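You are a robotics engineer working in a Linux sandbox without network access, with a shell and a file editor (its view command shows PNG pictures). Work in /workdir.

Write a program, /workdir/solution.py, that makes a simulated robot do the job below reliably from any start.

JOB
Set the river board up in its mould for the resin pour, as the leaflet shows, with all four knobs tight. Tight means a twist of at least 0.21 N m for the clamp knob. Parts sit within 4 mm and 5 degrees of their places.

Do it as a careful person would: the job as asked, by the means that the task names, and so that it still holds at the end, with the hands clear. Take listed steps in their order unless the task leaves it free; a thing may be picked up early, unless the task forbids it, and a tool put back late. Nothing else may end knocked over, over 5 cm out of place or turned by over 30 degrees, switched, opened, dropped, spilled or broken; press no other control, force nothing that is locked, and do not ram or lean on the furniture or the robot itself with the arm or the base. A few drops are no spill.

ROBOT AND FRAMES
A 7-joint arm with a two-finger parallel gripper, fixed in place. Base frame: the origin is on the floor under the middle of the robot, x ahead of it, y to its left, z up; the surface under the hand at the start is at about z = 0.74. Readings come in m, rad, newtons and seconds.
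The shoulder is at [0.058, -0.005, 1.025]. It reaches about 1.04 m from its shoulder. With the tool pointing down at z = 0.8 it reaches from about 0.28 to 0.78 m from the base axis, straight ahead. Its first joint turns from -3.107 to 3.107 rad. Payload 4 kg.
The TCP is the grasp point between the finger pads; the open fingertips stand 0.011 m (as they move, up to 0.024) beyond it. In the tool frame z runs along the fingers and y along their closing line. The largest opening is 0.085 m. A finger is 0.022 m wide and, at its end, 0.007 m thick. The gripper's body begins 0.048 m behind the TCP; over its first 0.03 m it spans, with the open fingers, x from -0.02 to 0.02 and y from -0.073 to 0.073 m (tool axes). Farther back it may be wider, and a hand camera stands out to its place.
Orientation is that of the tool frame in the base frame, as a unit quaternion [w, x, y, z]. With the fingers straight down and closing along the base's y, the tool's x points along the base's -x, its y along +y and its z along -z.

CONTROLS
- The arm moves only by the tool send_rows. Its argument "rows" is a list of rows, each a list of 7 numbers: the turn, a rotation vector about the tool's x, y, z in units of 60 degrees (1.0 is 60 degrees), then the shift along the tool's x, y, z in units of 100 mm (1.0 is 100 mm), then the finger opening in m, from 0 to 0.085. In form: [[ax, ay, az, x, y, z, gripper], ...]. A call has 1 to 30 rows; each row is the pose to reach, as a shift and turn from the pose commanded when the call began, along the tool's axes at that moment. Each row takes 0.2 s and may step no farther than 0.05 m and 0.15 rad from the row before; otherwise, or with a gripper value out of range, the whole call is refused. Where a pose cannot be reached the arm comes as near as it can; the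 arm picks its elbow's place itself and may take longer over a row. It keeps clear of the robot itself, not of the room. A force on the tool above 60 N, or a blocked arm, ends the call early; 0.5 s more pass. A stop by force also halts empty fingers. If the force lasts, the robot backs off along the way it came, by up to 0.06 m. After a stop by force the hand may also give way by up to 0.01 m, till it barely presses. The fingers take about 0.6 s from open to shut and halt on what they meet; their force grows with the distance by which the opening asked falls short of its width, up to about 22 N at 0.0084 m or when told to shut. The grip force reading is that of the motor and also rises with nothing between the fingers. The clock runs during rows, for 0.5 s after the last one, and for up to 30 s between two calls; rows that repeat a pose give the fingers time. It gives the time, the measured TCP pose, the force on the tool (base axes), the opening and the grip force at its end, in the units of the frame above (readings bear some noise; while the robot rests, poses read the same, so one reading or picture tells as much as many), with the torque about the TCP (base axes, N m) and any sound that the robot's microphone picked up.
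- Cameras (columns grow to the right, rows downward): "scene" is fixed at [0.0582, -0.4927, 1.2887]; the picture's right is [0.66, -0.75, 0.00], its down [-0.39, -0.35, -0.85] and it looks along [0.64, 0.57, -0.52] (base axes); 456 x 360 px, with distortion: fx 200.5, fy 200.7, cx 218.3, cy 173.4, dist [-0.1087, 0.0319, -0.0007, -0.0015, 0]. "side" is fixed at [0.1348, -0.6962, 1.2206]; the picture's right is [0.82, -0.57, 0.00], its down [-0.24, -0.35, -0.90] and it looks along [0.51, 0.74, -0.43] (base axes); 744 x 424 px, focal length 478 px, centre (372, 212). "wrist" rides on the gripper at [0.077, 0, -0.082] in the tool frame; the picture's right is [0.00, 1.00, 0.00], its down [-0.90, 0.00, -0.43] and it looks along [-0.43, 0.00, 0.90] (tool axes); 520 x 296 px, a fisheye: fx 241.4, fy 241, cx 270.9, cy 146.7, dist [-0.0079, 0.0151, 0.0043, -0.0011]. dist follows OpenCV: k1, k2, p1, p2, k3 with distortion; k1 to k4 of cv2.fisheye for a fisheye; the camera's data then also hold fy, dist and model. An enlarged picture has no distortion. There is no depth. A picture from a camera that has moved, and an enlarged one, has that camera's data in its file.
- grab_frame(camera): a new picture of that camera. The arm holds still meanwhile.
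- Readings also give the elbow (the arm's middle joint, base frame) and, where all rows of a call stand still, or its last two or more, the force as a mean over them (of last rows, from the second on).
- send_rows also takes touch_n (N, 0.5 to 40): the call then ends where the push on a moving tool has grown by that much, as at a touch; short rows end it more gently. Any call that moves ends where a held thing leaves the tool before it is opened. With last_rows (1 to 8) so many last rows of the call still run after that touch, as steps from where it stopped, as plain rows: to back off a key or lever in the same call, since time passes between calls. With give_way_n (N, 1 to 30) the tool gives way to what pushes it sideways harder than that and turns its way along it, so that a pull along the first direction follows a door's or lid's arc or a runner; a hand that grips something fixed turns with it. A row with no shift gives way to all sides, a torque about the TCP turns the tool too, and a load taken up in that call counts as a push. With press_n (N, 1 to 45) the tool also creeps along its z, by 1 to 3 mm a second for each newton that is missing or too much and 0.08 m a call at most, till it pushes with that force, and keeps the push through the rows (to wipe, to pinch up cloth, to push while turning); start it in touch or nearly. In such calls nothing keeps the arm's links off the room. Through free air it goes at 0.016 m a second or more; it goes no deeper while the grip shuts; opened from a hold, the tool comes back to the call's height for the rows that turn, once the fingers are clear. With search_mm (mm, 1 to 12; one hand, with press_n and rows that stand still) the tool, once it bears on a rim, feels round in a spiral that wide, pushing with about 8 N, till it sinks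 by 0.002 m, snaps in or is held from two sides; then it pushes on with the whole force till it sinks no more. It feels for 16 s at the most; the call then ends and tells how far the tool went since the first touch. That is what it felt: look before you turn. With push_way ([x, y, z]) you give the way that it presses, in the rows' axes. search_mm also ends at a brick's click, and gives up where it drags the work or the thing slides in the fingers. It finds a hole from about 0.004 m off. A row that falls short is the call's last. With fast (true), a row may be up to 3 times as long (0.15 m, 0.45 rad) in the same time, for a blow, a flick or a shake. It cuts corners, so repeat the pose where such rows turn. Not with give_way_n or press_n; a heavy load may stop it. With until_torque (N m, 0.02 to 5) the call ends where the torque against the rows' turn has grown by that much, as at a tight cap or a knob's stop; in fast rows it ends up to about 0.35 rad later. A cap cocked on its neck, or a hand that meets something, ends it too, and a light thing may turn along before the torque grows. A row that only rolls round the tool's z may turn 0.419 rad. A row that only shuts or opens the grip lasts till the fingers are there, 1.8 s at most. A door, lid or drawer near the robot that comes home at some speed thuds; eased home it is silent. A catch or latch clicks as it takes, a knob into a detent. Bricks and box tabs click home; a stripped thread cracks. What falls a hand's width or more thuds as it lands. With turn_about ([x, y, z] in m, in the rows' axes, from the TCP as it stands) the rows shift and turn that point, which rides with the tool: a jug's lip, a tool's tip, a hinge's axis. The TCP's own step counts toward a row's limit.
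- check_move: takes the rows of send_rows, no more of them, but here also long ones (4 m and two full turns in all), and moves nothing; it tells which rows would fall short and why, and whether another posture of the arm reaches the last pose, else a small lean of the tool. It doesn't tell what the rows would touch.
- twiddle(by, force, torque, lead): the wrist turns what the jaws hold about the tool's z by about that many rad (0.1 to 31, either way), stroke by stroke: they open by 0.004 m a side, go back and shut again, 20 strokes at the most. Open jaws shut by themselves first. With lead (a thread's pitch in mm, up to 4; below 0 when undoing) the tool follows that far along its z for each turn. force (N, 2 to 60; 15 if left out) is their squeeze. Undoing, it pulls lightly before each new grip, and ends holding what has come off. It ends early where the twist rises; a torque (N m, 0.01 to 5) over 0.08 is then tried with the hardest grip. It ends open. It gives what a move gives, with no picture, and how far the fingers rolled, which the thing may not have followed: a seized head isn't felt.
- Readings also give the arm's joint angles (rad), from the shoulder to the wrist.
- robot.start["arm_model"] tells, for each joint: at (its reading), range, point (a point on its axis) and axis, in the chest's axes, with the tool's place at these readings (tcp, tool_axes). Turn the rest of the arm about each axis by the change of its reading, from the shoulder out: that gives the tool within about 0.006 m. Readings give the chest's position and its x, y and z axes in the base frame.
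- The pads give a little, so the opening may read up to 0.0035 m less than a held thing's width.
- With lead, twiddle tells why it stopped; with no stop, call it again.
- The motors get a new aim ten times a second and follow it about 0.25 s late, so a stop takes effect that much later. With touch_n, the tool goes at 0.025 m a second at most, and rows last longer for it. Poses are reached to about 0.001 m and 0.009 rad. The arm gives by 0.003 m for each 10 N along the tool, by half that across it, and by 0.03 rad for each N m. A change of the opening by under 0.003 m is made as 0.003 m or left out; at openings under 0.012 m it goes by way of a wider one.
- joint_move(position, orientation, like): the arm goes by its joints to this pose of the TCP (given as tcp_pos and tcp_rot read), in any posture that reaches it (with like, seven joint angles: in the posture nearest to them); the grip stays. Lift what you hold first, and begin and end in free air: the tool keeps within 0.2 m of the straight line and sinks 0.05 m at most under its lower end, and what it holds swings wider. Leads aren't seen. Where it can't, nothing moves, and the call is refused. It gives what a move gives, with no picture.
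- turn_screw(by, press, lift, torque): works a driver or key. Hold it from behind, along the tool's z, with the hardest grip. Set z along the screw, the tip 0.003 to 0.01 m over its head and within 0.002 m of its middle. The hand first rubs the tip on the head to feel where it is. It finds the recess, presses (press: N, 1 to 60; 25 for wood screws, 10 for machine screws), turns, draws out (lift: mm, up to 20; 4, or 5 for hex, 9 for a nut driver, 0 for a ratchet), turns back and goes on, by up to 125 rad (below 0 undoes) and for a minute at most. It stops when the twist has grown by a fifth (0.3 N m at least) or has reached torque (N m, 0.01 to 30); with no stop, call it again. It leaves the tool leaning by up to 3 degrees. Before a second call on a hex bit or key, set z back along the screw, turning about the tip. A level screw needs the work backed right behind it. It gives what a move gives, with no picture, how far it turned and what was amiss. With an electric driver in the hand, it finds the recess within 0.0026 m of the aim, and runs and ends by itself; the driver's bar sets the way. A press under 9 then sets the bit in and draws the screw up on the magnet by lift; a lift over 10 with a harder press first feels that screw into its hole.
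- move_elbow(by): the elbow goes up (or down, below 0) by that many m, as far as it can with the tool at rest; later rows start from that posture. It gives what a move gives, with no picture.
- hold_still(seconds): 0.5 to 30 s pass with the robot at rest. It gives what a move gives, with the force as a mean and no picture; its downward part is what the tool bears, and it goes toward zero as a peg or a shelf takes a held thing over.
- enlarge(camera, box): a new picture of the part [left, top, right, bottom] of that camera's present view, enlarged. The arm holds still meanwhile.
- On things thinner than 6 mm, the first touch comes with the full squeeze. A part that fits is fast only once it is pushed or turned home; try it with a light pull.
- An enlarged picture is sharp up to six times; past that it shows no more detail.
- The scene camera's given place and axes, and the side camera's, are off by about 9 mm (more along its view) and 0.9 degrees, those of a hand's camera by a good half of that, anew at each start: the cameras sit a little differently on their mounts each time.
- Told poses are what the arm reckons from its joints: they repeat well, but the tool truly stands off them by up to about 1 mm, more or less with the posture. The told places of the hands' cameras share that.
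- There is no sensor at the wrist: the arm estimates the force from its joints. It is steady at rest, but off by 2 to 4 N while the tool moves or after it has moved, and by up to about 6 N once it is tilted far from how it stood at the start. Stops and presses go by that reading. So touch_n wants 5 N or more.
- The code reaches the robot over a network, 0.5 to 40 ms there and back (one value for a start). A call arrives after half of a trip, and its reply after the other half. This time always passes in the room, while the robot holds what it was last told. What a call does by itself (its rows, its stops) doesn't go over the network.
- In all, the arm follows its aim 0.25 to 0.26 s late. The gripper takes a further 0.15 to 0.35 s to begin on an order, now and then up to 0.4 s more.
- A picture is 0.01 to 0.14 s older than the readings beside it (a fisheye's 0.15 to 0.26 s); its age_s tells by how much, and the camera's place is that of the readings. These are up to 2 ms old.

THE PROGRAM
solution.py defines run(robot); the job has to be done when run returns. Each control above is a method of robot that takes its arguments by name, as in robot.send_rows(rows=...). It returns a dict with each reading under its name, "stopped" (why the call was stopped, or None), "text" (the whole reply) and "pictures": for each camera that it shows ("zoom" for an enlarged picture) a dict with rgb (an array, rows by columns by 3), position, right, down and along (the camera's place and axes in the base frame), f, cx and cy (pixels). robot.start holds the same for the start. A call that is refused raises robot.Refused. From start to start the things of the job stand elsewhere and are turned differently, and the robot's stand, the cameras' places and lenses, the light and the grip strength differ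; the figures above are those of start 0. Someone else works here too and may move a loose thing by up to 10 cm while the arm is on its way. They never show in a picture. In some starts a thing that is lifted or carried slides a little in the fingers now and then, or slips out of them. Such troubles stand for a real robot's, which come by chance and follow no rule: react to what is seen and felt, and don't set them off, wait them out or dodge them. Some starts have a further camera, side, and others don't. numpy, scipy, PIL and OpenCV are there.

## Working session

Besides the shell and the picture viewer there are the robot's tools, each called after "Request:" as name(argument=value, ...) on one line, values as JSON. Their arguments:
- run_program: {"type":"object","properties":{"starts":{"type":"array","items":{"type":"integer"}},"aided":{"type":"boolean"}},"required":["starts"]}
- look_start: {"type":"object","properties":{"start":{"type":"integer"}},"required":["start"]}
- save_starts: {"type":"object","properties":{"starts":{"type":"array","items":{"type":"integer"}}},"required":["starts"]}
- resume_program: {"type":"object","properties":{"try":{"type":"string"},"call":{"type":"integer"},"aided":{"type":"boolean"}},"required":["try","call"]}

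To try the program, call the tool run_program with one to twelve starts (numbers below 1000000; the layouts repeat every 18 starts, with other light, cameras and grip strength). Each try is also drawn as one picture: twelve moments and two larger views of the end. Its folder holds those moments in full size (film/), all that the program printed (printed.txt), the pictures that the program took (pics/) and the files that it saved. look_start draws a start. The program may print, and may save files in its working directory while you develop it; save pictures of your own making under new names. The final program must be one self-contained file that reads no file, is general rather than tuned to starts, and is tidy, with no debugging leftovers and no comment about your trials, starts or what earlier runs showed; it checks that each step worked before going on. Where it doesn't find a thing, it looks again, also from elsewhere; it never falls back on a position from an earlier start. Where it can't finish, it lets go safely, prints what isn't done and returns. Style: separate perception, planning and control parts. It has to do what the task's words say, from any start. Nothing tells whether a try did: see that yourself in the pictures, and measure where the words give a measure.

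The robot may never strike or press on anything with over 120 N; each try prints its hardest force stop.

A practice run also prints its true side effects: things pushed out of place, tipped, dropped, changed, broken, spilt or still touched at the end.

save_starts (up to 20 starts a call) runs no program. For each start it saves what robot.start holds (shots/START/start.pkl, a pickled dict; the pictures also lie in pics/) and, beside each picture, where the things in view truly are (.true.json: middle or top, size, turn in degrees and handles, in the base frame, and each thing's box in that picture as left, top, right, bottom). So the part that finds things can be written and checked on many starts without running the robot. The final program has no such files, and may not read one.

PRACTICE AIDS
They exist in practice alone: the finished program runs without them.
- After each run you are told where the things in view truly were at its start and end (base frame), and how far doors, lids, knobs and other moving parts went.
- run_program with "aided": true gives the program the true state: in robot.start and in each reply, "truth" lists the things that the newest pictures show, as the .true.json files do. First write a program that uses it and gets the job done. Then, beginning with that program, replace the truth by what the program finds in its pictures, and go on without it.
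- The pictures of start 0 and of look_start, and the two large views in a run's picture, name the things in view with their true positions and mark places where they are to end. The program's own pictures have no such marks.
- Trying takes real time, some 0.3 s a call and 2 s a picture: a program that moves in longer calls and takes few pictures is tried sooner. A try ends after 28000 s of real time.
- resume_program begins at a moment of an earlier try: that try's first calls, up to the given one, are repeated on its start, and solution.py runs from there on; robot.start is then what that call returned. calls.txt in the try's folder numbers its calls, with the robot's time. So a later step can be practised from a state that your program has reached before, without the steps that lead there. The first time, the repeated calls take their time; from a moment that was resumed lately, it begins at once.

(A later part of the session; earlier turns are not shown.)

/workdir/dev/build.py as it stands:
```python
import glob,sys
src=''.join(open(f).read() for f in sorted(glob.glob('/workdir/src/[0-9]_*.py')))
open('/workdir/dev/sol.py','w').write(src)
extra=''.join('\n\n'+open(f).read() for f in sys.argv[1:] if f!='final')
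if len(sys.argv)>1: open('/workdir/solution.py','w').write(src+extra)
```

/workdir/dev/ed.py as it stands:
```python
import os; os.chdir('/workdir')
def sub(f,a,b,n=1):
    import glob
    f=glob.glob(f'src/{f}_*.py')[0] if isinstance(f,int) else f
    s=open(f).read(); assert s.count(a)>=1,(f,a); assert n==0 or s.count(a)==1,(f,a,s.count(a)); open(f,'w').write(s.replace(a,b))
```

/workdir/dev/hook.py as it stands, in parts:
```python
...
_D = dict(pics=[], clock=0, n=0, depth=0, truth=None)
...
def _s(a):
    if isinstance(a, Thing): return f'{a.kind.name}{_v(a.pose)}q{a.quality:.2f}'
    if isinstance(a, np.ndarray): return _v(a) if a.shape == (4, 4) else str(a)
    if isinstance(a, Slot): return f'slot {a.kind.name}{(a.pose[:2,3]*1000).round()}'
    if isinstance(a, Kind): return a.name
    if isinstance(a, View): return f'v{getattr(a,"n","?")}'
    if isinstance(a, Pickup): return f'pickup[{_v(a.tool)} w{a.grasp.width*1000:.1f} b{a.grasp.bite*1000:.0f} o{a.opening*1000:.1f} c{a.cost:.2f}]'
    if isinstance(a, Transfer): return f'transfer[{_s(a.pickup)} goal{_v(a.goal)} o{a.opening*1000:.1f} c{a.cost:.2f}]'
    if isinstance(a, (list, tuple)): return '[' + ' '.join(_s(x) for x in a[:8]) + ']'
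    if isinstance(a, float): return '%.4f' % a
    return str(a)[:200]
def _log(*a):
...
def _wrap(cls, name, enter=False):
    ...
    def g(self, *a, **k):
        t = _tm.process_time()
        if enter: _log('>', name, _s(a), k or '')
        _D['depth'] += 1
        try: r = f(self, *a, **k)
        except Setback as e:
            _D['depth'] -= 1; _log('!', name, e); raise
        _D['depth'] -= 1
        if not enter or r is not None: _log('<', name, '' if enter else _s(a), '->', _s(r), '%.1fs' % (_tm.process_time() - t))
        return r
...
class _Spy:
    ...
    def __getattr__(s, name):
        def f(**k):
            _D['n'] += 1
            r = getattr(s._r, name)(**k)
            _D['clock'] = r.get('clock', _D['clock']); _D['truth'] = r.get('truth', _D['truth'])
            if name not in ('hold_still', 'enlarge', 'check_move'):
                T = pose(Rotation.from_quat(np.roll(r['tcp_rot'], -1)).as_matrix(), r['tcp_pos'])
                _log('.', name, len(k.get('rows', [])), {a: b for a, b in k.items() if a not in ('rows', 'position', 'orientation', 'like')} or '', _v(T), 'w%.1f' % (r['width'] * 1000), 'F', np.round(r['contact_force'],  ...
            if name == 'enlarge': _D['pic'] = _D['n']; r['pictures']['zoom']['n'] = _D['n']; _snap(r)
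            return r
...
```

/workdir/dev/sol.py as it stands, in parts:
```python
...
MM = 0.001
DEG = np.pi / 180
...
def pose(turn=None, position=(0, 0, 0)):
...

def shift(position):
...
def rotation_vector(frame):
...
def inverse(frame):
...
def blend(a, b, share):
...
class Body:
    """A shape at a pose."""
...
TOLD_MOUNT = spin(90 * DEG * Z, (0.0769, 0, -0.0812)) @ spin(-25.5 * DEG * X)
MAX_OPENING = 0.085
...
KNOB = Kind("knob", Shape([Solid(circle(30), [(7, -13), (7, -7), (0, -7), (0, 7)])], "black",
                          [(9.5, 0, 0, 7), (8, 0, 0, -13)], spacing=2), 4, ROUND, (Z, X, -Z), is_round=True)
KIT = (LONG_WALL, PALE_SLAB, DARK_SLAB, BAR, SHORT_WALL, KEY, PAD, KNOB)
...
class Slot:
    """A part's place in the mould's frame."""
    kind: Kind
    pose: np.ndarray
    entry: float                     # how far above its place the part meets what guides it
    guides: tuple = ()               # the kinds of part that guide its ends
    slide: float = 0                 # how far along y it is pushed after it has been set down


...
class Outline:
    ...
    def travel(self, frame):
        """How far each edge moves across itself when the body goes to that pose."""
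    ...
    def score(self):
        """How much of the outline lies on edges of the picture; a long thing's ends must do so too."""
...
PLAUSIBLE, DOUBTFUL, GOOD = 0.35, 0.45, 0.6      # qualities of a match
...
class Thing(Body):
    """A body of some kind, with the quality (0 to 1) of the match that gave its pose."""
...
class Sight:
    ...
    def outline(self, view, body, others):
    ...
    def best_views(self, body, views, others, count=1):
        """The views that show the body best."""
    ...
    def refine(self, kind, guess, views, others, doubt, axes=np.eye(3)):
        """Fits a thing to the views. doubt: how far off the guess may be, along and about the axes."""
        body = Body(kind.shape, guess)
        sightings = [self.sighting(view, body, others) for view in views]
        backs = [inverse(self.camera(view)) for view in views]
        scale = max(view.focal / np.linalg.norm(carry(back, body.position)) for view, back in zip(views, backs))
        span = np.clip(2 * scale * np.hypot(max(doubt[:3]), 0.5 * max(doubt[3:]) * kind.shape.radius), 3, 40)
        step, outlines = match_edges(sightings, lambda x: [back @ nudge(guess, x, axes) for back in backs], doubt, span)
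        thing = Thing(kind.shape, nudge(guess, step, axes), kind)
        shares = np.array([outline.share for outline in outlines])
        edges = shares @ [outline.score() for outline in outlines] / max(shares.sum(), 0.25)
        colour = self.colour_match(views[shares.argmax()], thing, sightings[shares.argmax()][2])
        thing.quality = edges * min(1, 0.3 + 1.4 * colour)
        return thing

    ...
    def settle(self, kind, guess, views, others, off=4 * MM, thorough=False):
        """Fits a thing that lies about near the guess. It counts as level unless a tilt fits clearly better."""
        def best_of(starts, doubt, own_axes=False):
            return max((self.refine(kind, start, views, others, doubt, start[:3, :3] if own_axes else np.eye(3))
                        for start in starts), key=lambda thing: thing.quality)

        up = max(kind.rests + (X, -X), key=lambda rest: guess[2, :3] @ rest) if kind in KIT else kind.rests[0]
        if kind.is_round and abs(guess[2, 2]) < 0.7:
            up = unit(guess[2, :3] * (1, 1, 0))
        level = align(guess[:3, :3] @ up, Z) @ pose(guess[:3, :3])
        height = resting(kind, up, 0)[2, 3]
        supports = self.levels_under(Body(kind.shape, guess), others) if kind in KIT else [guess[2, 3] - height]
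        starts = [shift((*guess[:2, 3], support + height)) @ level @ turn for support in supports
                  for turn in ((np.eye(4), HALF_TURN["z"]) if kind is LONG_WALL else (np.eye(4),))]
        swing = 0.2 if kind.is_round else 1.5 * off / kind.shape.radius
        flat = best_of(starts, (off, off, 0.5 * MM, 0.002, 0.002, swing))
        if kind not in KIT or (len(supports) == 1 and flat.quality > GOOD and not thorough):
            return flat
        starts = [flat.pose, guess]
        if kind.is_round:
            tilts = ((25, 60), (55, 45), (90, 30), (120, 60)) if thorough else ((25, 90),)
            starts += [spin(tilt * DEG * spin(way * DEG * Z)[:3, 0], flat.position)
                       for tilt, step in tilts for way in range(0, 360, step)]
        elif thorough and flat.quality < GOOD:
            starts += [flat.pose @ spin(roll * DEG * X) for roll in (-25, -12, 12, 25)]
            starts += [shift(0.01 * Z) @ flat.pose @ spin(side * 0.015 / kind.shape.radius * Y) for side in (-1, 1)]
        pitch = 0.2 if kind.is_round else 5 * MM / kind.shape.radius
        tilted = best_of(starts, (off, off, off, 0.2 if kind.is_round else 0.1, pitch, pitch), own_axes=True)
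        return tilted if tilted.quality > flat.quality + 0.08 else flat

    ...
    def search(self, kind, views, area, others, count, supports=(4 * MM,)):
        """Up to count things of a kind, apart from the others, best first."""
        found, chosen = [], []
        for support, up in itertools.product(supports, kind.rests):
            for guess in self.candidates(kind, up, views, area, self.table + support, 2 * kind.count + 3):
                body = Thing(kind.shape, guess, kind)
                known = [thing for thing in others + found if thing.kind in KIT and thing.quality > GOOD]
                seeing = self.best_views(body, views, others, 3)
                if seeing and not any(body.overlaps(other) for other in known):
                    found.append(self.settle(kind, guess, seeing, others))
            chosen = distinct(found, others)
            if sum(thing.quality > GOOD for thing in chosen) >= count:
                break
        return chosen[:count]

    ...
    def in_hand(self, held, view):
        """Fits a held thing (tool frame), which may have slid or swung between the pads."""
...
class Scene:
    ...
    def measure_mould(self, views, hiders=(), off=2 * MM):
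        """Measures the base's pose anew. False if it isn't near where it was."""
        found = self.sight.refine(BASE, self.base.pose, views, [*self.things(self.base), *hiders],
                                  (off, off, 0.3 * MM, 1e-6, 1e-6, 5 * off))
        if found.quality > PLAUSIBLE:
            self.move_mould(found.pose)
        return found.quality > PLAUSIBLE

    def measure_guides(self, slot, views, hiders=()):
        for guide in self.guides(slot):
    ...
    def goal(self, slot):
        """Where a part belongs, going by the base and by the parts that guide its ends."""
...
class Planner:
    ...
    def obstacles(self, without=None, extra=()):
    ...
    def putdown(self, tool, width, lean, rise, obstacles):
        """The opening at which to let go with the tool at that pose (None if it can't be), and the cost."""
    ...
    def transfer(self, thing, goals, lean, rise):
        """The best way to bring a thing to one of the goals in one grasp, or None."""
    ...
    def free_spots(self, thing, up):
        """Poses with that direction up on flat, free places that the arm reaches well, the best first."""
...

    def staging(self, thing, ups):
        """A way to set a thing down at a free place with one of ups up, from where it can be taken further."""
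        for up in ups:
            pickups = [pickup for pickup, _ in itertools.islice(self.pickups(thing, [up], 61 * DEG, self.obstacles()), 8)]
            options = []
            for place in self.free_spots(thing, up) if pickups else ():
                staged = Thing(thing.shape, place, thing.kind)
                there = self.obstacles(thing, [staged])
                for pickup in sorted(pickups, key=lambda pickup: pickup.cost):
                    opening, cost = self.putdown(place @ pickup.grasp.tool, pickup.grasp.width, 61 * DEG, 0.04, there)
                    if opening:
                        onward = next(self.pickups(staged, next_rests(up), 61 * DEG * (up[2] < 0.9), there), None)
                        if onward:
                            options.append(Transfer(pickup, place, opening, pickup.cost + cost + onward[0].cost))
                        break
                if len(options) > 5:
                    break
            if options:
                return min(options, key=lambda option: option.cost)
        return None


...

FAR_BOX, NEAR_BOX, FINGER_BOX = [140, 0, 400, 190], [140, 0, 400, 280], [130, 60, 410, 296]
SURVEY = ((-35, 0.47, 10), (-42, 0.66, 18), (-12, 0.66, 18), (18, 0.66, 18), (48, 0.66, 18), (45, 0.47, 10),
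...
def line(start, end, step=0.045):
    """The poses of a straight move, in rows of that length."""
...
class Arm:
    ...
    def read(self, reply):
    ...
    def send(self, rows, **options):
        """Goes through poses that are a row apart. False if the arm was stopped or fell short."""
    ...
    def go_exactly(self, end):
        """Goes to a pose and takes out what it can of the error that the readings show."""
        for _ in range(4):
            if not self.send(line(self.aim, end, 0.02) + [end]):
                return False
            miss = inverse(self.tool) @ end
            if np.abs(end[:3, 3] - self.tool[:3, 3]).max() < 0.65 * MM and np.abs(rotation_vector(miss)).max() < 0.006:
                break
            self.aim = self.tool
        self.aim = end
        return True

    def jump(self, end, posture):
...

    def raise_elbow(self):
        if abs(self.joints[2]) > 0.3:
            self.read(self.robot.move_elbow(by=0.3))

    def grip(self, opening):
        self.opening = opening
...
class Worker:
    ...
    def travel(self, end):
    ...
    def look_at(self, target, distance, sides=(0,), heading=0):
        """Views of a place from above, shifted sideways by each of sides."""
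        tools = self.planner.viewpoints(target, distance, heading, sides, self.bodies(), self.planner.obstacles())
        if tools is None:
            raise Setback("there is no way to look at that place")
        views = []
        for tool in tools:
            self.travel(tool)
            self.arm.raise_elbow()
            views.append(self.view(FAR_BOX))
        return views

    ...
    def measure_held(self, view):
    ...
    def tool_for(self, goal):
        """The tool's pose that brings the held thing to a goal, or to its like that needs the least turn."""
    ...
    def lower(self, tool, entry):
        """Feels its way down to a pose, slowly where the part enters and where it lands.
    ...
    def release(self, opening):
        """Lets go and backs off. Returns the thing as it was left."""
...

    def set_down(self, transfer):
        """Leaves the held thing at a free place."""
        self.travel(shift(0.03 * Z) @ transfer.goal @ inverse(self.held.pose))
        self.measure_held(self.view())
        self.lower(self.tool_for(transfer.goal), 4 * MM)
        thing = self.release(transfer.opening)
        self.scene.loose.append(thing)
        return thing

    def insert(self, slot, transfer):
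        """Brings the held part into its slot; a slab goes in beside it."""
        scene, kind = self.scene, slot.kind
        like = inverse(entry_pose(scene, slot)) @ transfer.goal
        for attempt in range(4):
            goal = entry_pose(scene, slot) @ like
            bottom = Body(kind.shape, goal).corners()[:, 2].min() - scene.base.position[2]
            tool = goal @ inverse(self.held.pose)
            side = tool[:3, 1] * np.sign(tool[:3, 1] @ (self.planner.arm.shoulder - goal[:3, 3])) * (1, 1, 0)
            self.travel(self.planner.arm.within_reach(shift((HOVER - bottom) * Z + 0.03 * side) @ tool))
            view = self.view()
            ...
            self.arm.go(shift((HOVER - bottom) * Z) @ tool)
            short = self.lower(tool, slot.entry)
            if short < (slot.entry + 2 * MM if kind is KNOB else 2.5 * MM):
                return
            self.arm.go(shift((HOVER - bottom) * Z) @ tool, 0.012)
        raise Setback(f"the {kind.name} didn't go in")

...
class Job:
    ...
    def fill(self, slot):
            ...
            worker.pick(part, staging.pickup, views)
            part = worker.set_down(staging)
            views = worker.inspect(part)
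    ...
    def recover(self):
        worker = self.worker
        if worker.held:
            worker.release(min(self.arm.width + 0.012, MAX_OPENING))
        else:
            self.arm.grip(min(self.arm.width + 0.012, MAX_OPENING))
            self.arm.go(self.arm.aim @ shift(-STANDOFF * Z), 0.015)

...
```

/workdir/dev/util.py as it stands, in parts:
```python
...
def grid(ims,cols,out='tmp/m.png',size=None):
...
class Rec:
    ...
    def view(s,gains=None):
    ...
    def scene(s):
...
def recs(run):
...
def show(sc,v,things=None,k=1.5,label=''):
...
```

View /workdir/tmp/m.png

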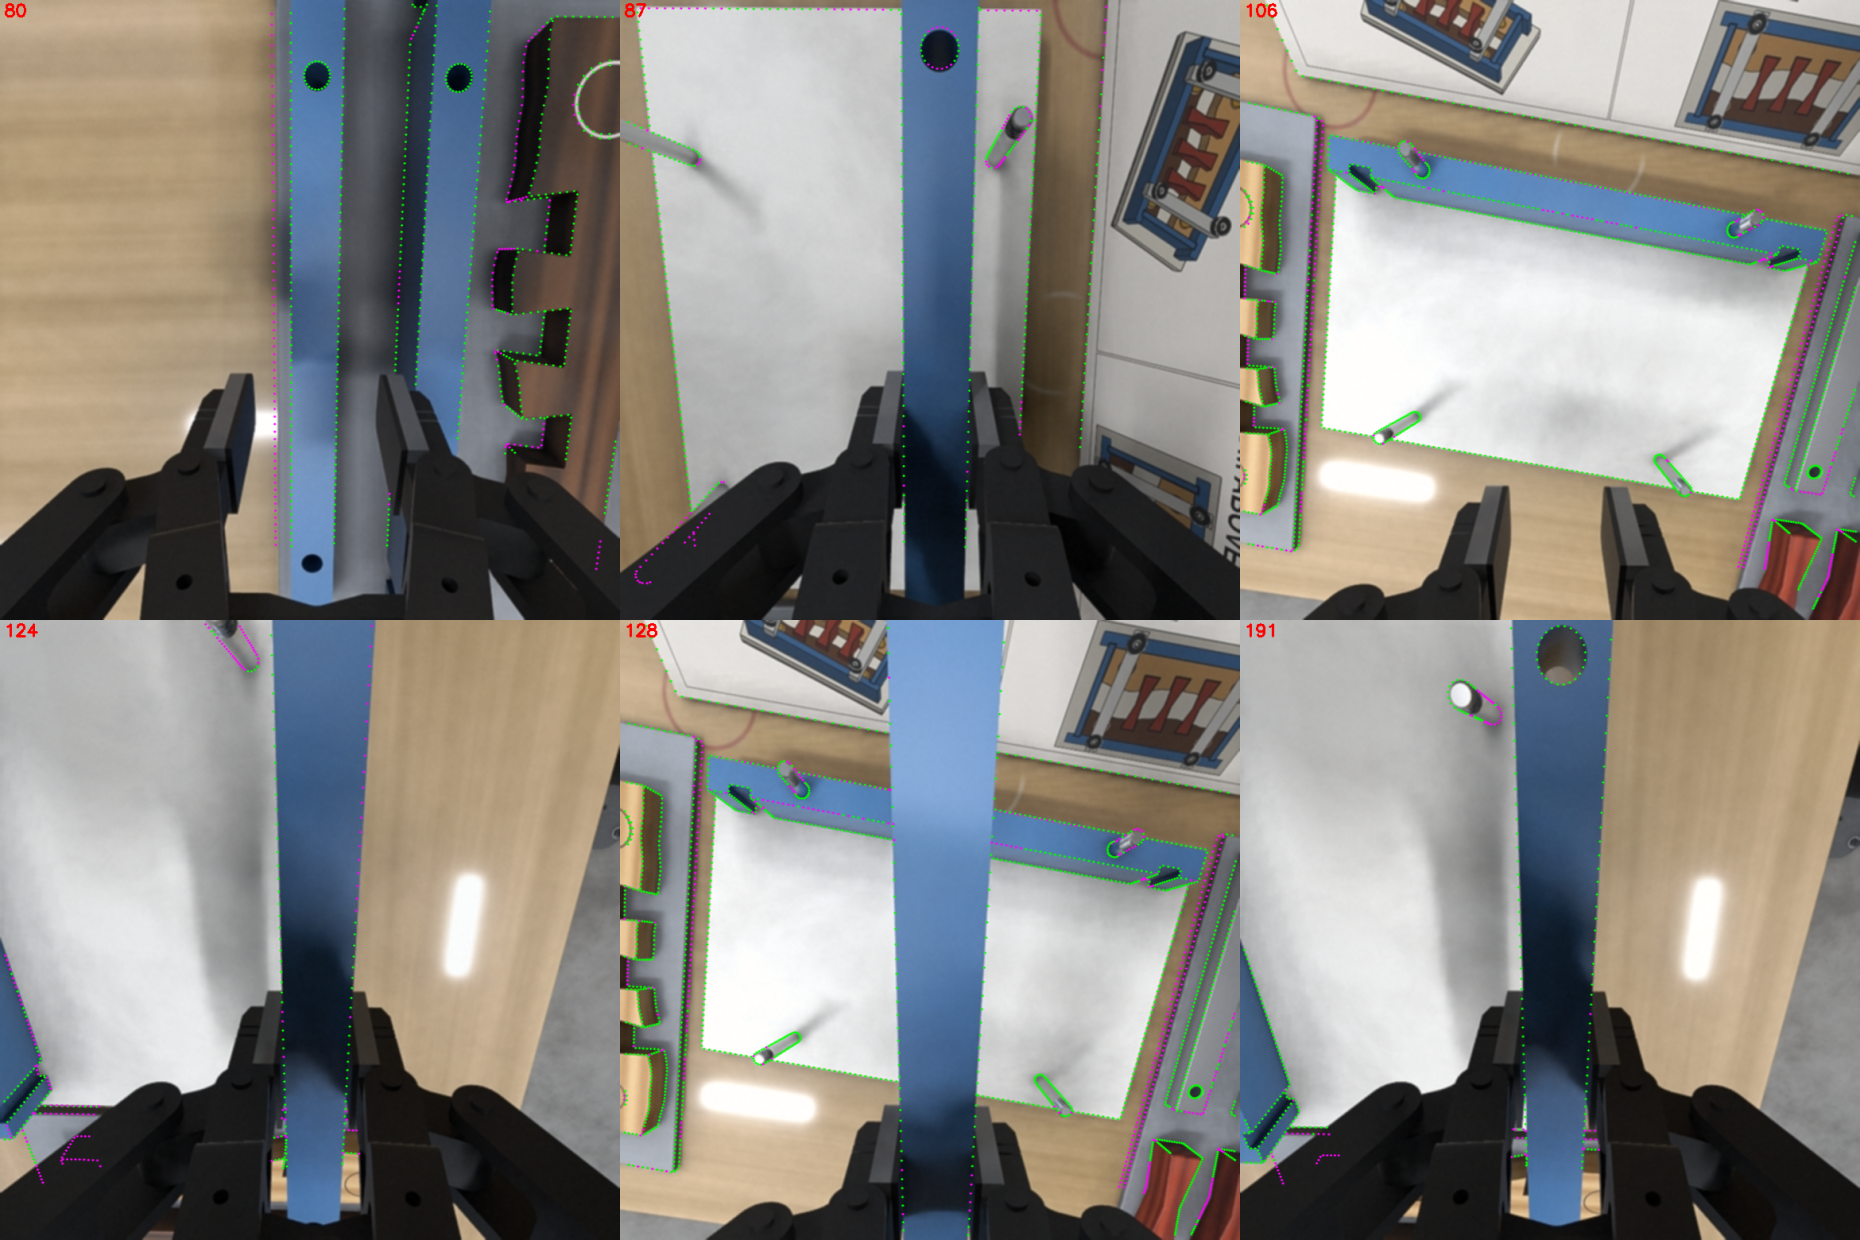

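```bash
cd /workdir && python - <<'EOF'
import sys,pickle; sys.path.insert(0,'/workdir/dev')
import numpy as np
log=pickle.load(open('runs/010_start1/log.pkl','rb'))
for l in log[6:12]:
    p=l['pic']; T=l['T']; a=T[:3,:3].T@np.array(p['along']); print(l['tag'],round(p['f']),p['rgb'].shape,np.degrees(np.arctan2(-a[0],a[2])).round(1),np.degrees(np.arctan(260/p['f'])).round(1))
from ed import *
sub(4,'''    kind: Kind
    quality: float = 0
''','''    kind: Kind
    quality: float = 0
    seen: float = 0              # how much of its outline the views showed
''')
sub(4,'''        edges = shares @ [outline.score() for outline in outlines] / max(shares.sum(), 0.25)
''','''        thing.seen = shares.sum()
        edges = shares @ [outline.score() for outline in outlines] / max(thing.seen, 0.2)
''')
sub(4,'''        flat = best_of(starts, (off, off, 0.5 * MM, 0.002, 0.002, swing))
''','''        flat = best_of(starts, (off, off, 0.5 * MM if kind in KIT else off, 0.002, 0.002, swing))
''')
sub(4,'seeing = self.best_views(body, views, others, 3)','seeing = self.best_views(body, views, others, 1 if self.mount is TOLD_MOUNT else 3)')
sub(4,'''        """Measures the base's pose anew. False if it isn't near where it was."""''','''        """Measures the base's pose anew. False if the views show that it isn't near where it was."""''')
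sub(4,'''        return found.quality > PLAUSIBLE

''','''        return found.quality > PLAUSIBLE or found.seen < 0.15

''')
sub(6,'''    def raise_elbow(self):
        if abs(self.joints[2]) > 0.3:
            self.read(self.robot.move_elbow(by=0.3))

''','''    def feel_in(self, force, reach):
        """Presses straight down and feels round for the way in."""
        self.send([self.aim] * 2, press_n=force, search_mm=reach, push_way=(-Z @ self.aim[:3, :3]).tolist())
        self.aim = self.tool

''')
sub(6,'''            self.arm.raise_elbow()
''','')
sub(6,'[140, 0, 400, 280]','[110, 0, 430, 230]')
sub(6,'''        for _ in range(4):
            if not self.send(line(self.aim, end, 0.02) + [end]):
                return False
            miss = inverse(self.tool) @ end
            if np.abs(end[:3, 3] - self.tool[:3, 3]).max() < 0.65 * MM and np.abs(rotation_vector(miss)).max() < 0.006:
                break
            self.aim = self.tool
        self.aim = end
        return True
''','''        if self.send(line(self.aim, end, 0.02) + [end]):
            off = np.abs(end[:3, 3] - self.tool[:3, 3]).max()
            if off > 0.8 * MM or np.abs(rotation_vector(inverse(self.tool) @ end)).max() > 0.007:
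                self.aim = blend(end, self.tool, 0.6)
                self.send([end] * 2)
''')
sub(6,'''            side = tool[:3, 1] * np.sign(tool[:3, 1] @ (self.planner.arm.shoulder - goal[:3, 3])) * (1, 1, 0)
''','''            side = np.copysign(1, tool[:3, 1] @ (scene.base.position - goal[:3, 3])) * tool[:3, 1]
''')
sub(6,'''            short = self.lower(tool, slot.entry)
            if short < (slot.entry + 2 * MM if kind is KNOB else 2.5 * MM):
                return
''','''            seat = slot.entry + 2 * MM if kind is KNOB else 2.5 * MM
            if self.lower(tool, slot.entry) > seat:
                self.arm.feel_in(10, 3)
            if self.arm.tool[2, 3] - tool[2, 3] < seat:
                return
''')
sub(7,'''        if worker.held:
            worker.release(min(self.arm.width + 0.012, MAX_OPENING))
''','''        if worker.held and self.arm.width > 4 * MM:
            worker.put_aside()
''')
sub(7,'''            self.arm.grip(min(self.arm.width + 0.012, MAX_OPENING))
''','''            worker.held = None
            self.arm.grip(min(self.arm.width + 0.012, MAX_OPENING))
''')
sub(6,'''    def set_down(self, transfer):
        """Leaves the held thing at a free place."""
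        self.travel(shift(0.03 * Z) @ transfer.goal @ inverse(self.held.pose))
        self.measure_held(self.view())
        self.lower(self.tool_for(transfer.goal), 4 * MM)
        thing = self.release(transfer.opening)
        self.scene.loose.append(thing)
        return thing
''','''    def set_down(self, goal, opening):
        """Leaves the held thing at a free place."""
        self.travel(shift(0.03 * Z) @ goal @ inverse(self.held.pose))
        self.measure_held(self.view())
        self.lower(self.tool_for(goal), 4 * MM)
        thing = self.release(opening)
        self.scene.loose.append(thing)
        return thing

    def put_aside(self):
        """Sets the held thing down at a free place, the way up that it is."""
        thing = Thing(self.held.shape, self.arm.aim @ self.held.pose, self.held.kind)
        self.set_down(*self.planner.spare_place(thing, inverse(self.held.pose), self.arm.width))
''')
sub(7,'worker.set_down(staging)','worker.set_down(staging.goal, staging.opening)')
sub(5,'''    def staging(self, thing, ups):''','''    def spare_place(self, thing, tool, width):
        """A free place for a thing that is held with the tool at that pose in its frame, and the opening."""
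        up = max((X, -X, Y, -Y, Z, -Z), key=lambda axis: thing.pose[2, :3] @ axis)
        for place in self.free_spots(thing, up):
            there = self.obstacles(extra=[Body(thing.shape, place)])
            opening, cost = self.putdown(place @ tool, width, 61 * DEG, 0.04, there)
            if opening and cost < 1.5:
                return place, opening
        return None

    def staging(self, thing, ups):''')
h='dev/hook.py'
sub(h,"    if isinstance(a, Thing):","    if type(a) is Body: return 'body'\n    if isinstance(a, Thing):")
sub(h,"_log('<', name, '' if enter else _s(a), '->', _s(r), '%.1fs' % (_tm.process_time() - t))","_log('<', name, '' if enter or name in ('in_hand', 'calibrate') else _s(a[0]), '->', _s(r), '%.1fs' % (_tm.process_time() - t) if _tm.process_time() - t > 1 else '')")
sub(h,"if not enter or r is not None:","if (not enter or name in ('lower',)) and not (name == 'check_slot' and _D['n'] < 30 and r.quality < 0.3):")
sub(h,"r['stopped'] or '', r['text'] if name == 'twiddle' or","(r['stopped'] or '').replace('the force on the tool changed by as much as was asked; the commanded pose now lies on the row\\'s line, as far along as the tool got', 'TOUCH'), r['text'].replace('\\n', ' | ') if name == 'twiddle' or 'search_mm' in k or")
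sub(h,"'orientation', 'like')","'orientation', 'like', 'push_way')")
EOF
python dev/build.py dev/hook.py; git add -A src dev >/dev/null 2>&1; git commit -qm wip
```

```text
s 373 (520, 520, 3) 25.5 34.9
b 373 (520, 520, 3) 25.5 34.9
b 373 (520, 520, 3) 25.4 34.9
b 283 (520, 520, 3) 25.6 42.6
b 373 (520, 520, 3) 25.6 34.9
f 337 (520, 520, 3) 25.4 37.6bash: git: command not found
```

Request:
run_program(starts=[0,14], aided=true)

```text
start 0: the program ran to its end; ended at 784 s after 502 calls; force stops 0; side effects: none; picture: runs/012_start0/film.png
truly, at the start (base frame, m): mould base middle [0.651, 0.084, 0.785], turned -91.0 degrees; long mould wall middle [0.61, 0.515, 0.768], turned -1.0 degrees; short mould wall middle [0.68, -0.238, 0.768], turned -90.0 degrees; hold-down bar middle [0.66, -0.128, 0.756], turned -90.0 degrees; long mould wall middle [0.609, 0.466, 0.768], turned -1.0 degrees; short mould wall middle [0.68, -0.293, 0.768], turned -90.0 degrees; hold-down bar middle [0.66, -0.183, 0.756], turned -90.0 degrees; dark wood slab middle [0.607, 0.404, 0.758], turned -1.0 degrees; pale wood slab middle [0.605, 0.31, 0.758], turned -1.0 degrees; bow-tie key middle [0.489, -0.128, 0.763], turned -90.0 degrees; bow-tie key middle [0.489, -0.183, 0.763], turned -90.0 degrees; bow-tie key middle [0.489, -0.238, 0.763], turned -90.0 degrees; pressure pad middle [0.745, -0.328, 0.758], turned 8.0 degrees; pressure pad middle [0.685, -0.352, 0.758], turned -90.0 degrees; pressure pad middle [0.63, -0.352, 0.758], turned -90.0 degrees; pressure pad middle [0.575, -0.352, 0.758], turned -90.0 degrees
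truly, at the end (base frame, m): mould base middle [0.651, 0.084, 0.785], turned -91.0 degrees; long mould wall middle [0.572, 0.085, 0.78], turned -91.0 degrees; short mould wall middle [0.649, -0.047, 0.78], turned -91.0 degrees; hold-down bar middle [0.65, -0.011, 0.808], turned -91.0 degrees; long mould wall middle [0.731, 0.082, 0.78], turned 89.0 degrees; short mould wall middle [0.653, 0.215, 0.78], turned -91.0 degrees; hold-down bar middle [0.653, 0.179, 0.808], turned -91.0 degrees; dark wood slab middle [0.608, 0.084, 0.77], turned -91.0 degrees; pale wood slab middle [0.694, 0.083, 0.77], turned -91.0 degrees; bow-tie key middle [0.655, 0.083, 0.775], turned -90.0 degrees; bow-tie key middle [0.65, 0.131, 0.775], turned -90.0 degrees; bow-tie key middle [0.657, 0.035, 0.775], turned -90.0 degrees; pressure pad middle [0.603, -0.011, 0.79], turned 38.0 degrees; pressure pad middle [0.607, 0.178, 0.79], turned -58.0 degrees; pressure pad middle [0.701, -0.012, 0.79], turned -60.0 degrees; pressure pad middle [0.703, 0.177, 0.79], turned -63.0 degrees
bars: the mould isn't where it was
bars: there is no way to take the bar
bars: there is no way to look at that place
bars: there is no way to look at that place
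placed 14 clock 784 real 1137 cpu 112

start 14: the program ran to its end; ended at 690 s after 443 calls; force stops 0; side effects: none; picture: runs/012_start14/film.png
truly, at the start (base frame, m): mould base middle [0.501, 0.086, 0.785], turned 0.0 degrees; long mould wall middle [0.484, 0.507, 0.768], turned -2.0 degrees; short mould wall middle [0.796, -0.202, 0.76], turned -153.0 degrees; hold-down bar middle [0.56, -0.128, 0.756], turned -90.0 degrees; long mould wall middle [0.482, 0.458, 0.768], turned -2.0 degrees; short mould wall middle [0.58, -0.293, 0.768], turned -90.0 degrees; hold-down bar middle [0.56, -0.183, 0.756], turned -90.0 degrees; dark wood slab middle [0.479, 0.397, 0.758], turned -2.0 degrees; pale wood slab middle [0.475, 0.302, 0.758], turned -2.0 degrees; bow-tie key middle [0.389, -0.128, 0.763], turned -90.0 degrees; bow-tie key middle [0.342, -0.288, 0.763], turned 84.0 degrees; bow-tie key middle [0.389, -0.238, 0.763], turned -90.0 degrees; pressure pad middle [0.663, -0.372, 0.758], turned -88.0 degrees; pressure pad middle [0.585, -0.352, 0.758], turned -90.0 degrees; pressure pad middle [0.54, -0.373, 0.758], turned -121.0 degrees; pressure pad middle [0.475, -0.352, 0.758], turned -90.0 degrees
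truly, at the end (base frame, m): mould base middle [0.501, 0.086, 0.785], turned 0.0 degrees; long mould wall middle [0.501, 0.165, 0.78], turned -180.0 degrees; short mould wall middle [0.37, 0.086, 0.78], turned 0.0 degrees; hold-down bar middle [0.56, -0.128, 0.756], turned -90.0 degrees; long mould wall middle [0.502, 0.006, 0.78], turned 1.0 degrees; short mould wall middle [0.633, 0.086, 0.78], turned 0.0 degrees; hold-down bar middle [0.56, -0.183, 0.756], turned -90.0 degrees; dark wood slab middle [0.503, 0.043, 0.77], turned 1.0 degrees; pale wood slab middle [0.502, 0.128, 0.77], turned 1.0 degrees; bow-tie key middle [0.502, 0.089, 0.775], turned 1.0 degrees; bow-tie key middle [0.551, 0.092, 0.775], turned -179.0 degrees; bow-tie key middle [0.455, 0.082, 0.775], turned 1.0 degrees; pressure pad middle [0.598, 0.136, 0.79], turned 28.0 degrees; pressure pad middle [0.585, -0.352, 0.758], turned -90.0 degrees; pressure pad middle [0.598, 0.043, 0.79], turned 146.0 degrees; pressure pad middle [0.408, 0.134, 0.79], turned 22.0 degrees
pads: the pad doesn't sit in its place
pads: the pad doesn't sit in its place
pads: the pad doesn't sit in its place
pads: the pad doesn't sit in its place
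placed 11 clock 690 real 952 cpu 89
```

```bash
cd /workdir && cat > dev/lg.sh <<'EOF'
#!/bin/bash
# lg.sh run from to [pattern]
awk -v a=$2 -v b=$3 '$1>=a && $1<=b' runs/$1*/log.txt | grep -E -- "${4:-.}" | sed -E 's/ +/ /g; s/send_rows/sr/' | cut -c1-${5:-200}
EOF
chmod +x dev/lg.sh; dev/lg.sh 012_start0 0 600 "fill|< lower|search_mm|check_slot|!|in_hand" 150;  grep -m2 search_mm runs/012_start0/log.txt | cut -c100-900
```

```text
 27 39.1 > fill [slot long wall[ 0. 79.]] 
 44 84.8 < in_hand -> long wall(19.8 -0.0 19.7 | -0.0 0.6 180.0)q0.94 
 47 91.2 < lower -> 0.0005 
 52 98.6 < check_slot slot long wall[ 0. 79.] -> long wall(730.2 83.3 780.0 | 89.0 -0.0 0.0)q0.78 
 52 98.6 > fill [slot long wall[ 0. -79.]] 
 70 125.6 < in_hand -> long wall(0.2 -0.0 19.5 | 0.2 -14.7 179.8)q0.91 
 73 131.9 < lower -> 0.0002 
 78 140.9 < check_slot slot long wall[ 0. -79.] -> long wall(571.6 85.9 779.9 | -90.9 0.0 0.1)q0.81 
 78 140.9 > fill [slot short wall[131. 0.]] 
 95 161.8 < in_hand -> short wall(-1.8 0.0 18.8 | 0.1 -0.2 -180.0)q0.74 
 98 166.4 < lower -> 0.0238 
 99 183.5 . sr 2 {'press_n': 10, 'search_mm': 3} (649.7 -45.8 817.3 | 0.1 -1.3 179.9) w11.9 F [ 3.3 -0.2 4.3] q [0. 1.3 1. 0.1] clock: 183.5 | tcp_pos
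 103 187.3 < in_hand -> short wall(-1.0 -0.0 17.7 | 0.0 14.8 179.9)q0.77 
 107 194.5 < lower -> 0.0007 
 112 200.3 < check_slot slot short wall[131. 0.] -> short wall(648.2 -46.9 779.1 | -1.3 0.0 0.0)q0.89 
 112 200.3 > fill [slot short wall[-131. 0.]] 
 129 221.5 < in_hand -> short wall(-0.3 0.1 18.5 | -0.2 -0.3 180.0)q0.75 
 132 226.4 < lower -> 0.0204 
 133 243.6 . sr 2 {'press_n': 10, 'search_mm': 3} (656.0 214.8 817.2 | -1.6 -0.9 -179.2) w11.9 F [1. 4.7 8.3] q [ 0. 1.1 1.1 -0.3] clock: 243.6 | tcp_
 137 247.3 < in_hand -> short wall(0.3 0.1 17.1 | -0.1 15.1 179.9)q0.78 
 140 254.1 < lower -> 0.0017 
 145 260.9 < check_slot slot short wall[-131. 0.] -> short wall(651.9 215.0 778.8 | -0.9 -0.0 -0.1)q0.81 
 145 260.9 > fill [slot pale slab[ 0. 47.]] 
 163 285.8 < in_hand -> pale slab(22.5 -0.1 16.5 | 1.0 -0.2 180.0)q0.75 
 167 292.5 < lower -> 0.0015 
 180 311.8 < check_slot slot pale slab[ 0. 47.] -> pale slab(698.6 83.2 769.9 | -91.1 -0.0 -0.0)q0.84 
 180 311.8 > fill [slot dark slab[ 0. -47.]] 
 198 337.2 < in_hand -> dark slab(-23.8 4.4 15.7 | 0.3 -0.0 180.0)q0.79 
 201 342.6 < lower -> 0.0012 
 213 360.4 < check_slot slot dark slab[ 0. -47.] -> dark slab(602.5 84.3 769.9 | -91.1 -0.0 0.0)q0.83 
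 213 360.4 > fill [slot key[0. 3.]] 
 230 380.2 < in_hand -> key(-1.1 -0.1 20.6 | 0.1 -1.4 180.0)q0.89 
 233 385.9 < lower -> -0.0004 
 238 391.3 < check_slot slot key[0. 3.] -> key(654.5 83.2 774.1 | -1.7 -0.0 0.0)q0.77 
 238 391.3 > fill [slot key[-48. -3.]] 
 255 410.5 < in_hand -> key(-1.7 -0.1 20.8 | 0.1 -2.1 179.8)q0.82 
 258 415.5 < lower -> -0.0005 
 263 420.5 < check_slot slot key[-48. -3.] -> key(649.9 130.9 774.0 | 0.4 -0.0 0.3)q0.78 
 263 420.5 > fill [slot key[48. 6.]] 
 280 440.6 < in_hand -> key(-1.5 -0.1 19.1 | 0.1 -0.6 180.0)q0.84 
 283 446.2 < lower -> -0.0007 
 288 452.4 < check_slot slot key[48. 6.] -> key(657.1 34.8 774.4 | -1.1 -0.0 -0.3)q0.74 
 288 452.4 > fill [slot pad[95. 47.]] 
 305 475.8 < in_hand -> pad(-3.6 0.1 21.3 | -30.0 -0.2 179.8)q0.59 
 308 482.3 < lower -> -0.0022 
 313 487.7 < check_slot slot pad[95. 47.] -> pad(699.8 -12.3 788.9 | -91.1 0.0 -0.0)q0.80 
 313 487.7 > fill [slot pad[-95. 47.]] 
 330 509.0 < in_hand -> pad(-3.3 -0.0 20.7 | -30.0 -0.0 179.9)q0.59 
 333 514.2 < lower -> -0.0020 
 338 519.6 < check_slot slot pad[-95. 47.] -> pad(703.0 177.7 788.7 | -91.0 -0.0 -0.0)q0.76 
 338 519.6 > fill [slot pad[ 95. -47.]] 
 355 541.8 < in_hand -> pad(-1.8 -0.0 20.1 | -60.9 -7.5 -167.0)q0.48 
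 358 547.2 < lower -> -0.0013 
 363 552.5 < check_slot slot pad[ 95. -47.] -> pad(602.3 -11.8 788.9 | -91.1 -0.0 -0.0)q0.79 
 363 552.5 > fill [slot pad[-95. -47.]] 
 380 574.9 < in_hand -> pad(-2.5 -0.0 20.7 | -75.0 -0.1 179.8)q0.57 
 383 580.2 < lower -> -0.0016 
 388 585.2 < check_slot slot pad[-95. -47.] -> pad(605.9 178.7 788.6 | -91.1 -0.0 0.0)q0.78 
 388 585.2 > fill [slot bar[95. 0.]] 
 405 603.1 < in_hand -> bar(-0.6 0.0 20.6 | 0.0 -0.2 180.0)q0.90 
 408 607.5 < lower -> 0.0148 
 409 612.6 . sr 2 {'press_n': 10, 'search_mm': 3} (649.3 -10.5 826.4 | -0.9 -1.7 -179.9) w22.0 F [-1.7 2.1 1.5] q [0.2 1.3 1. 0.1] stopped in row 2: i
 414 617.5 < check_slot slot bar[95. 0.] -> bar(649.1 -11.7 805.9 | -0.8 0.0 -0.0)q0.71 
 414 617.5 > fill [slot bar[-95. 0.]] 
 431 636.1 < in_hand -> bar(-0.1 0.0 21.3 | 0.0 0.1 180.0)q0.91 
 434 640.7 < lower -> 0.0083 
 435 656.2 . sr 2 {'press_n': 10, 'search_mm': 3} (651.5 178.9 825.6 | -1.1 -0.9 -180.0) w22.0 F [0.5 3. 1.7] q [ 0.2 1.1 1.1 -0.2] stopped in row 2: 
 440 661.2 ! look_at_mould the mould isn't where it was
 440 661.2 ! fill the mould isn't where it was
 442 663.9 > fill [slot bar[-95. 0.]] 
 469 700.4 ! fill there is no way to take the bar
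 471 732.5 > fill [slot bar[-95. 0.]] 
 498 773.1 ! inspect there is no way to look at that place
 498 773.1 ! fill there is no way to look at that place
 500 781.9 > fill [slot bar[-95. 0.]] 
 500 781.9 ! inspect there is no way to look at that place
 500 781.9 ! fill there is no way to look at that place
11.9 F [ 3.3 -0.2  4.3] q [0.  1.3 1.  0.1]  clock: 183.5 | tcp_pos: [0.6497, -0.0458, 0.8173] | tcp_rot: [0.001, 1.0, 0.001, 0.011] | contact_force: [3.3, -0.2, 4.3] | mean force: [-1.34, 0.22, 8.51] | torque: [-0.23, 0.2, 0.04] | width: 0.0119 | finger_force: 21.8 | joint angles: [-0.073, 0.866, 0.012, 1.279, -0.01, 0.974, 0.089] | elbow: [0.3792, -0.0291, 1.2971] | joints allow a turn about the tool's z of: [3.665, -3.491] | the tool went since the first touch: [-0.0011, -0.0001, -0.0035] | chest position: [0.0, -0.0, 1.0247] | chest axes: [[1.0, 0.0, 0.0], [0.0, 1.0, 0.0], [0.0, 0.0, 1.0]]
 w11.9 F [1.  4.7 8.3] q [ 0.   1.1  1.1 -0.3]  clock: 243.6 | tcp_pos: [0.656, 0.2148, 0.8172] | tcp_rot: [-0.007, 1.0, -0.014, 0.008] | contact_force: [1.0, 4.7, 8.3] | mean force: [-0.33, 1.71, 8.65] | torque: [-0.31, 0.32, -0.09] | width: 0.0119 | finger_force: 21.5 | joint angles: [0.36, 0.962, 0.045, 1.066, -0.051, 1.094, -0.339] | elbow: [0.3849, 0.1161, 1.265] | joints allow a turn about the tool's z of: [3.142, -3.84] | the tool went since the first touch: [0.0024, -0.0018, -0.0003] | chest position: [-0.0001, -0.0, 1.0247] | chest axes: [[1.0, 0.0, 0.0001], [0.0, 1.0, 0.0], [-0.0001, 0.0, 1.0]]
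```

```bash
cd /workdir && dev/lg.sh 012_start14 0 600 "fill|< lower|search_mm|check_slot|!" 150 | grep -v "! fill"
```

```text
 27 39.0 > fill [slot long wall[ 0. 79.]] 
 49 108.0 < lower -> 0.0008 
 54 113.6 < check_slot slot long wall[ 0. 79.] -> long wall(501.3 165.5 780.7 | -179.3 0.0 0.1)q0.73 
 54 113.6 > fill [slot long wall[ 0. -79.]] 
 74 141.0 < lower -> 0.0565 
 75 150.0 . sr 2 {'press_n': 10, 'search_mm': 3} (502.5 7.1 800.3 | 0.7 0.8 -179.8) w17.9 F [-1.3 0.2 0. ] q [-0.1 1.8 0.7 -0.1] stopped in row 2: it 
 80 154.9 < check_slot slot long wall[ 0. -79.] -> long wall(502.5 7.4 780.7 | 0.7 -0.0 0.0)q0.84 
 80 154.9 > fill [slot short wall[131. 0.]] 
 102 182.9 < lower -> 0.0396 
 103 187.0 . sr 2 {'press_n': 10, 'search_mm': 3} (632.9 87.1 798.5 | 90.2 0.6 179.6) w12.2 F [-1.7 1. 0. ] q [-0.4 1.3 1. 1.2] stopped in row 2: it s
 108 193.9 < check_slot slot short wall[131. 0.] -> short wall(633.6 87.7 780.0 | 90.4 -0.0 0.0)q0.87 
 108 193.9 > fill [slot short wall[-131. 0.]] 
 130 227.3 < lower -> 0.0372 
 131 234.2 . sr 2 {'press_n': 10, 'search_mm': 3} (370.2 78.8 802.1 | 90.8 -17.7 179.7) w12.2 F [ 0.4 -0.4 0.9] q [-0.4 2.3 0.4 1.9] stopped in row 2:
 136 240.9 < check_slot slot short wall[-131. 0.] -> short wall(369.7 85.1 780.0 | 90.8 -0.0 -0.0)q0.79 
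 136 240.9 > fill [slot pale slab[ 0. 47.]] 
 156 265.9 < lower -> 0.0014 
 168 285.1 < check_slot slot pale slab[ 0. 47.] -> pale slab(501.7 134.3 770.8 | 0.5 -0.1 -0.0)q0.82 
 168 285.1 > fill [slot dark slab[ 0. -47.]] 
 188 312.1 < lower -> 0.0009 
 200 331.5 < check_slot slot dark slab[ 0. -47.] -> dark slab(503.1 38.4 770.8 | 0.7 -0.0 0.0)q0.85 
 200 331.5 > fill [slot key[0. 3.]] 
 220 359.4 < lower -> 0.0006 
 225 366.3 < check_slot slot key[0. 3.] -> key(503.1 89.8 774.8 | 89.6 0.0 0.0)q0.74 
 225 366.3 > fill [slot key[-48. -3.]] 
 247 394.7 < lower -> 0.0011 
 252 401.4 < check_slot slot key[-48. -3.] -> key(455.5 83.0 774.7 | 91.2 -0.0 0.3)q0.71 
 252 401.4 > fill [slot key[48. 6.]] 
 273 432.0 < lower -> 0.0002 
 278 439.5 < check_slot slot key[48. 6.] -> key(551.7 93.7 774.9 | 90.0 -0.0 -0.3)q0.71 
 278 439.5 > fill [slot pad[95. 47.]] 
 299 471.6 < lower -> -0.0014 
 304 478.7 < check_slot slot pad[95. 47.] -> pad(593.8 133.0 790.0 | 0.4 -0.0 -0.0)q0.40 
 304 478.7 > fill [slot pad[-95. 47.]] 
 325 508.0 < lower -> -0.0010 
 330 514.7 < check_slot slot pad[-95. 47.] -> pad(409.1 134.4 789.6 | 0.5 -0.0 -0.1)q0.74 
 330 514.7 > fill [slot pad[ 95. -47.]] 
 351 544.0 < lower -> -0.0008 
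 356 551.9 < check_slot slot pad[ 95. -47.] -> pad(598.6 40.0 790.2 | 0.5 0.0 -0.0)q0.26 
 358 556.7 > fill [slot pad[ 95. -47.]] 
 379 587.7 < lower -> -0.0008 
 384 595.5 < check_slot slot pad[ 95. -47.] -> pad(600.6 41.3 789.8 | 0.3 -0.0 -0.0)q0.83 
 386 601.5 > fill [slot pad[ 95. -47.]] 
 406 628.4 < lower -> -0.0010 
 411 635.9 < check_slot slot pad[ 95. -47.] -> pad(598.5 39.8 790.2 | 0.5 0.0 -0.0)q0.24 
 413 642.0 > fill [slot pad[ 95. -47.]] 
 435 675.2 < lower -> -0.0008 
 441 684.2 < check_slot slot pad[ 95. -47.] -> pad(599.4 43.7 790.1 | 0.5 0.0 -0.0)q0.82 
```

```bash
cd /workdir && cat >> dev/util.py <<'EOF'
def hover(R,n,k=1.5):
    "redo the hover measurement on picture n"
    v=R[n].view(); sc=R[n].scene(); sc.held=sc.sight.in_hand(sc.held,v); return sc,v
EOF
python - <<'EOF'
import sys; sys.path.insert(0,'/workdir/dev')
from util import *
R=recs('012_start0'); ims=[]
for n in (95,230,305,355,405):
    sc,v=hover(R,n); ims.append(show(sc,v))
ims.append(show(R[440].scene(),R[440].view()))
grid(ims,3,size=640)
EOF
```

```text
(no output)
```

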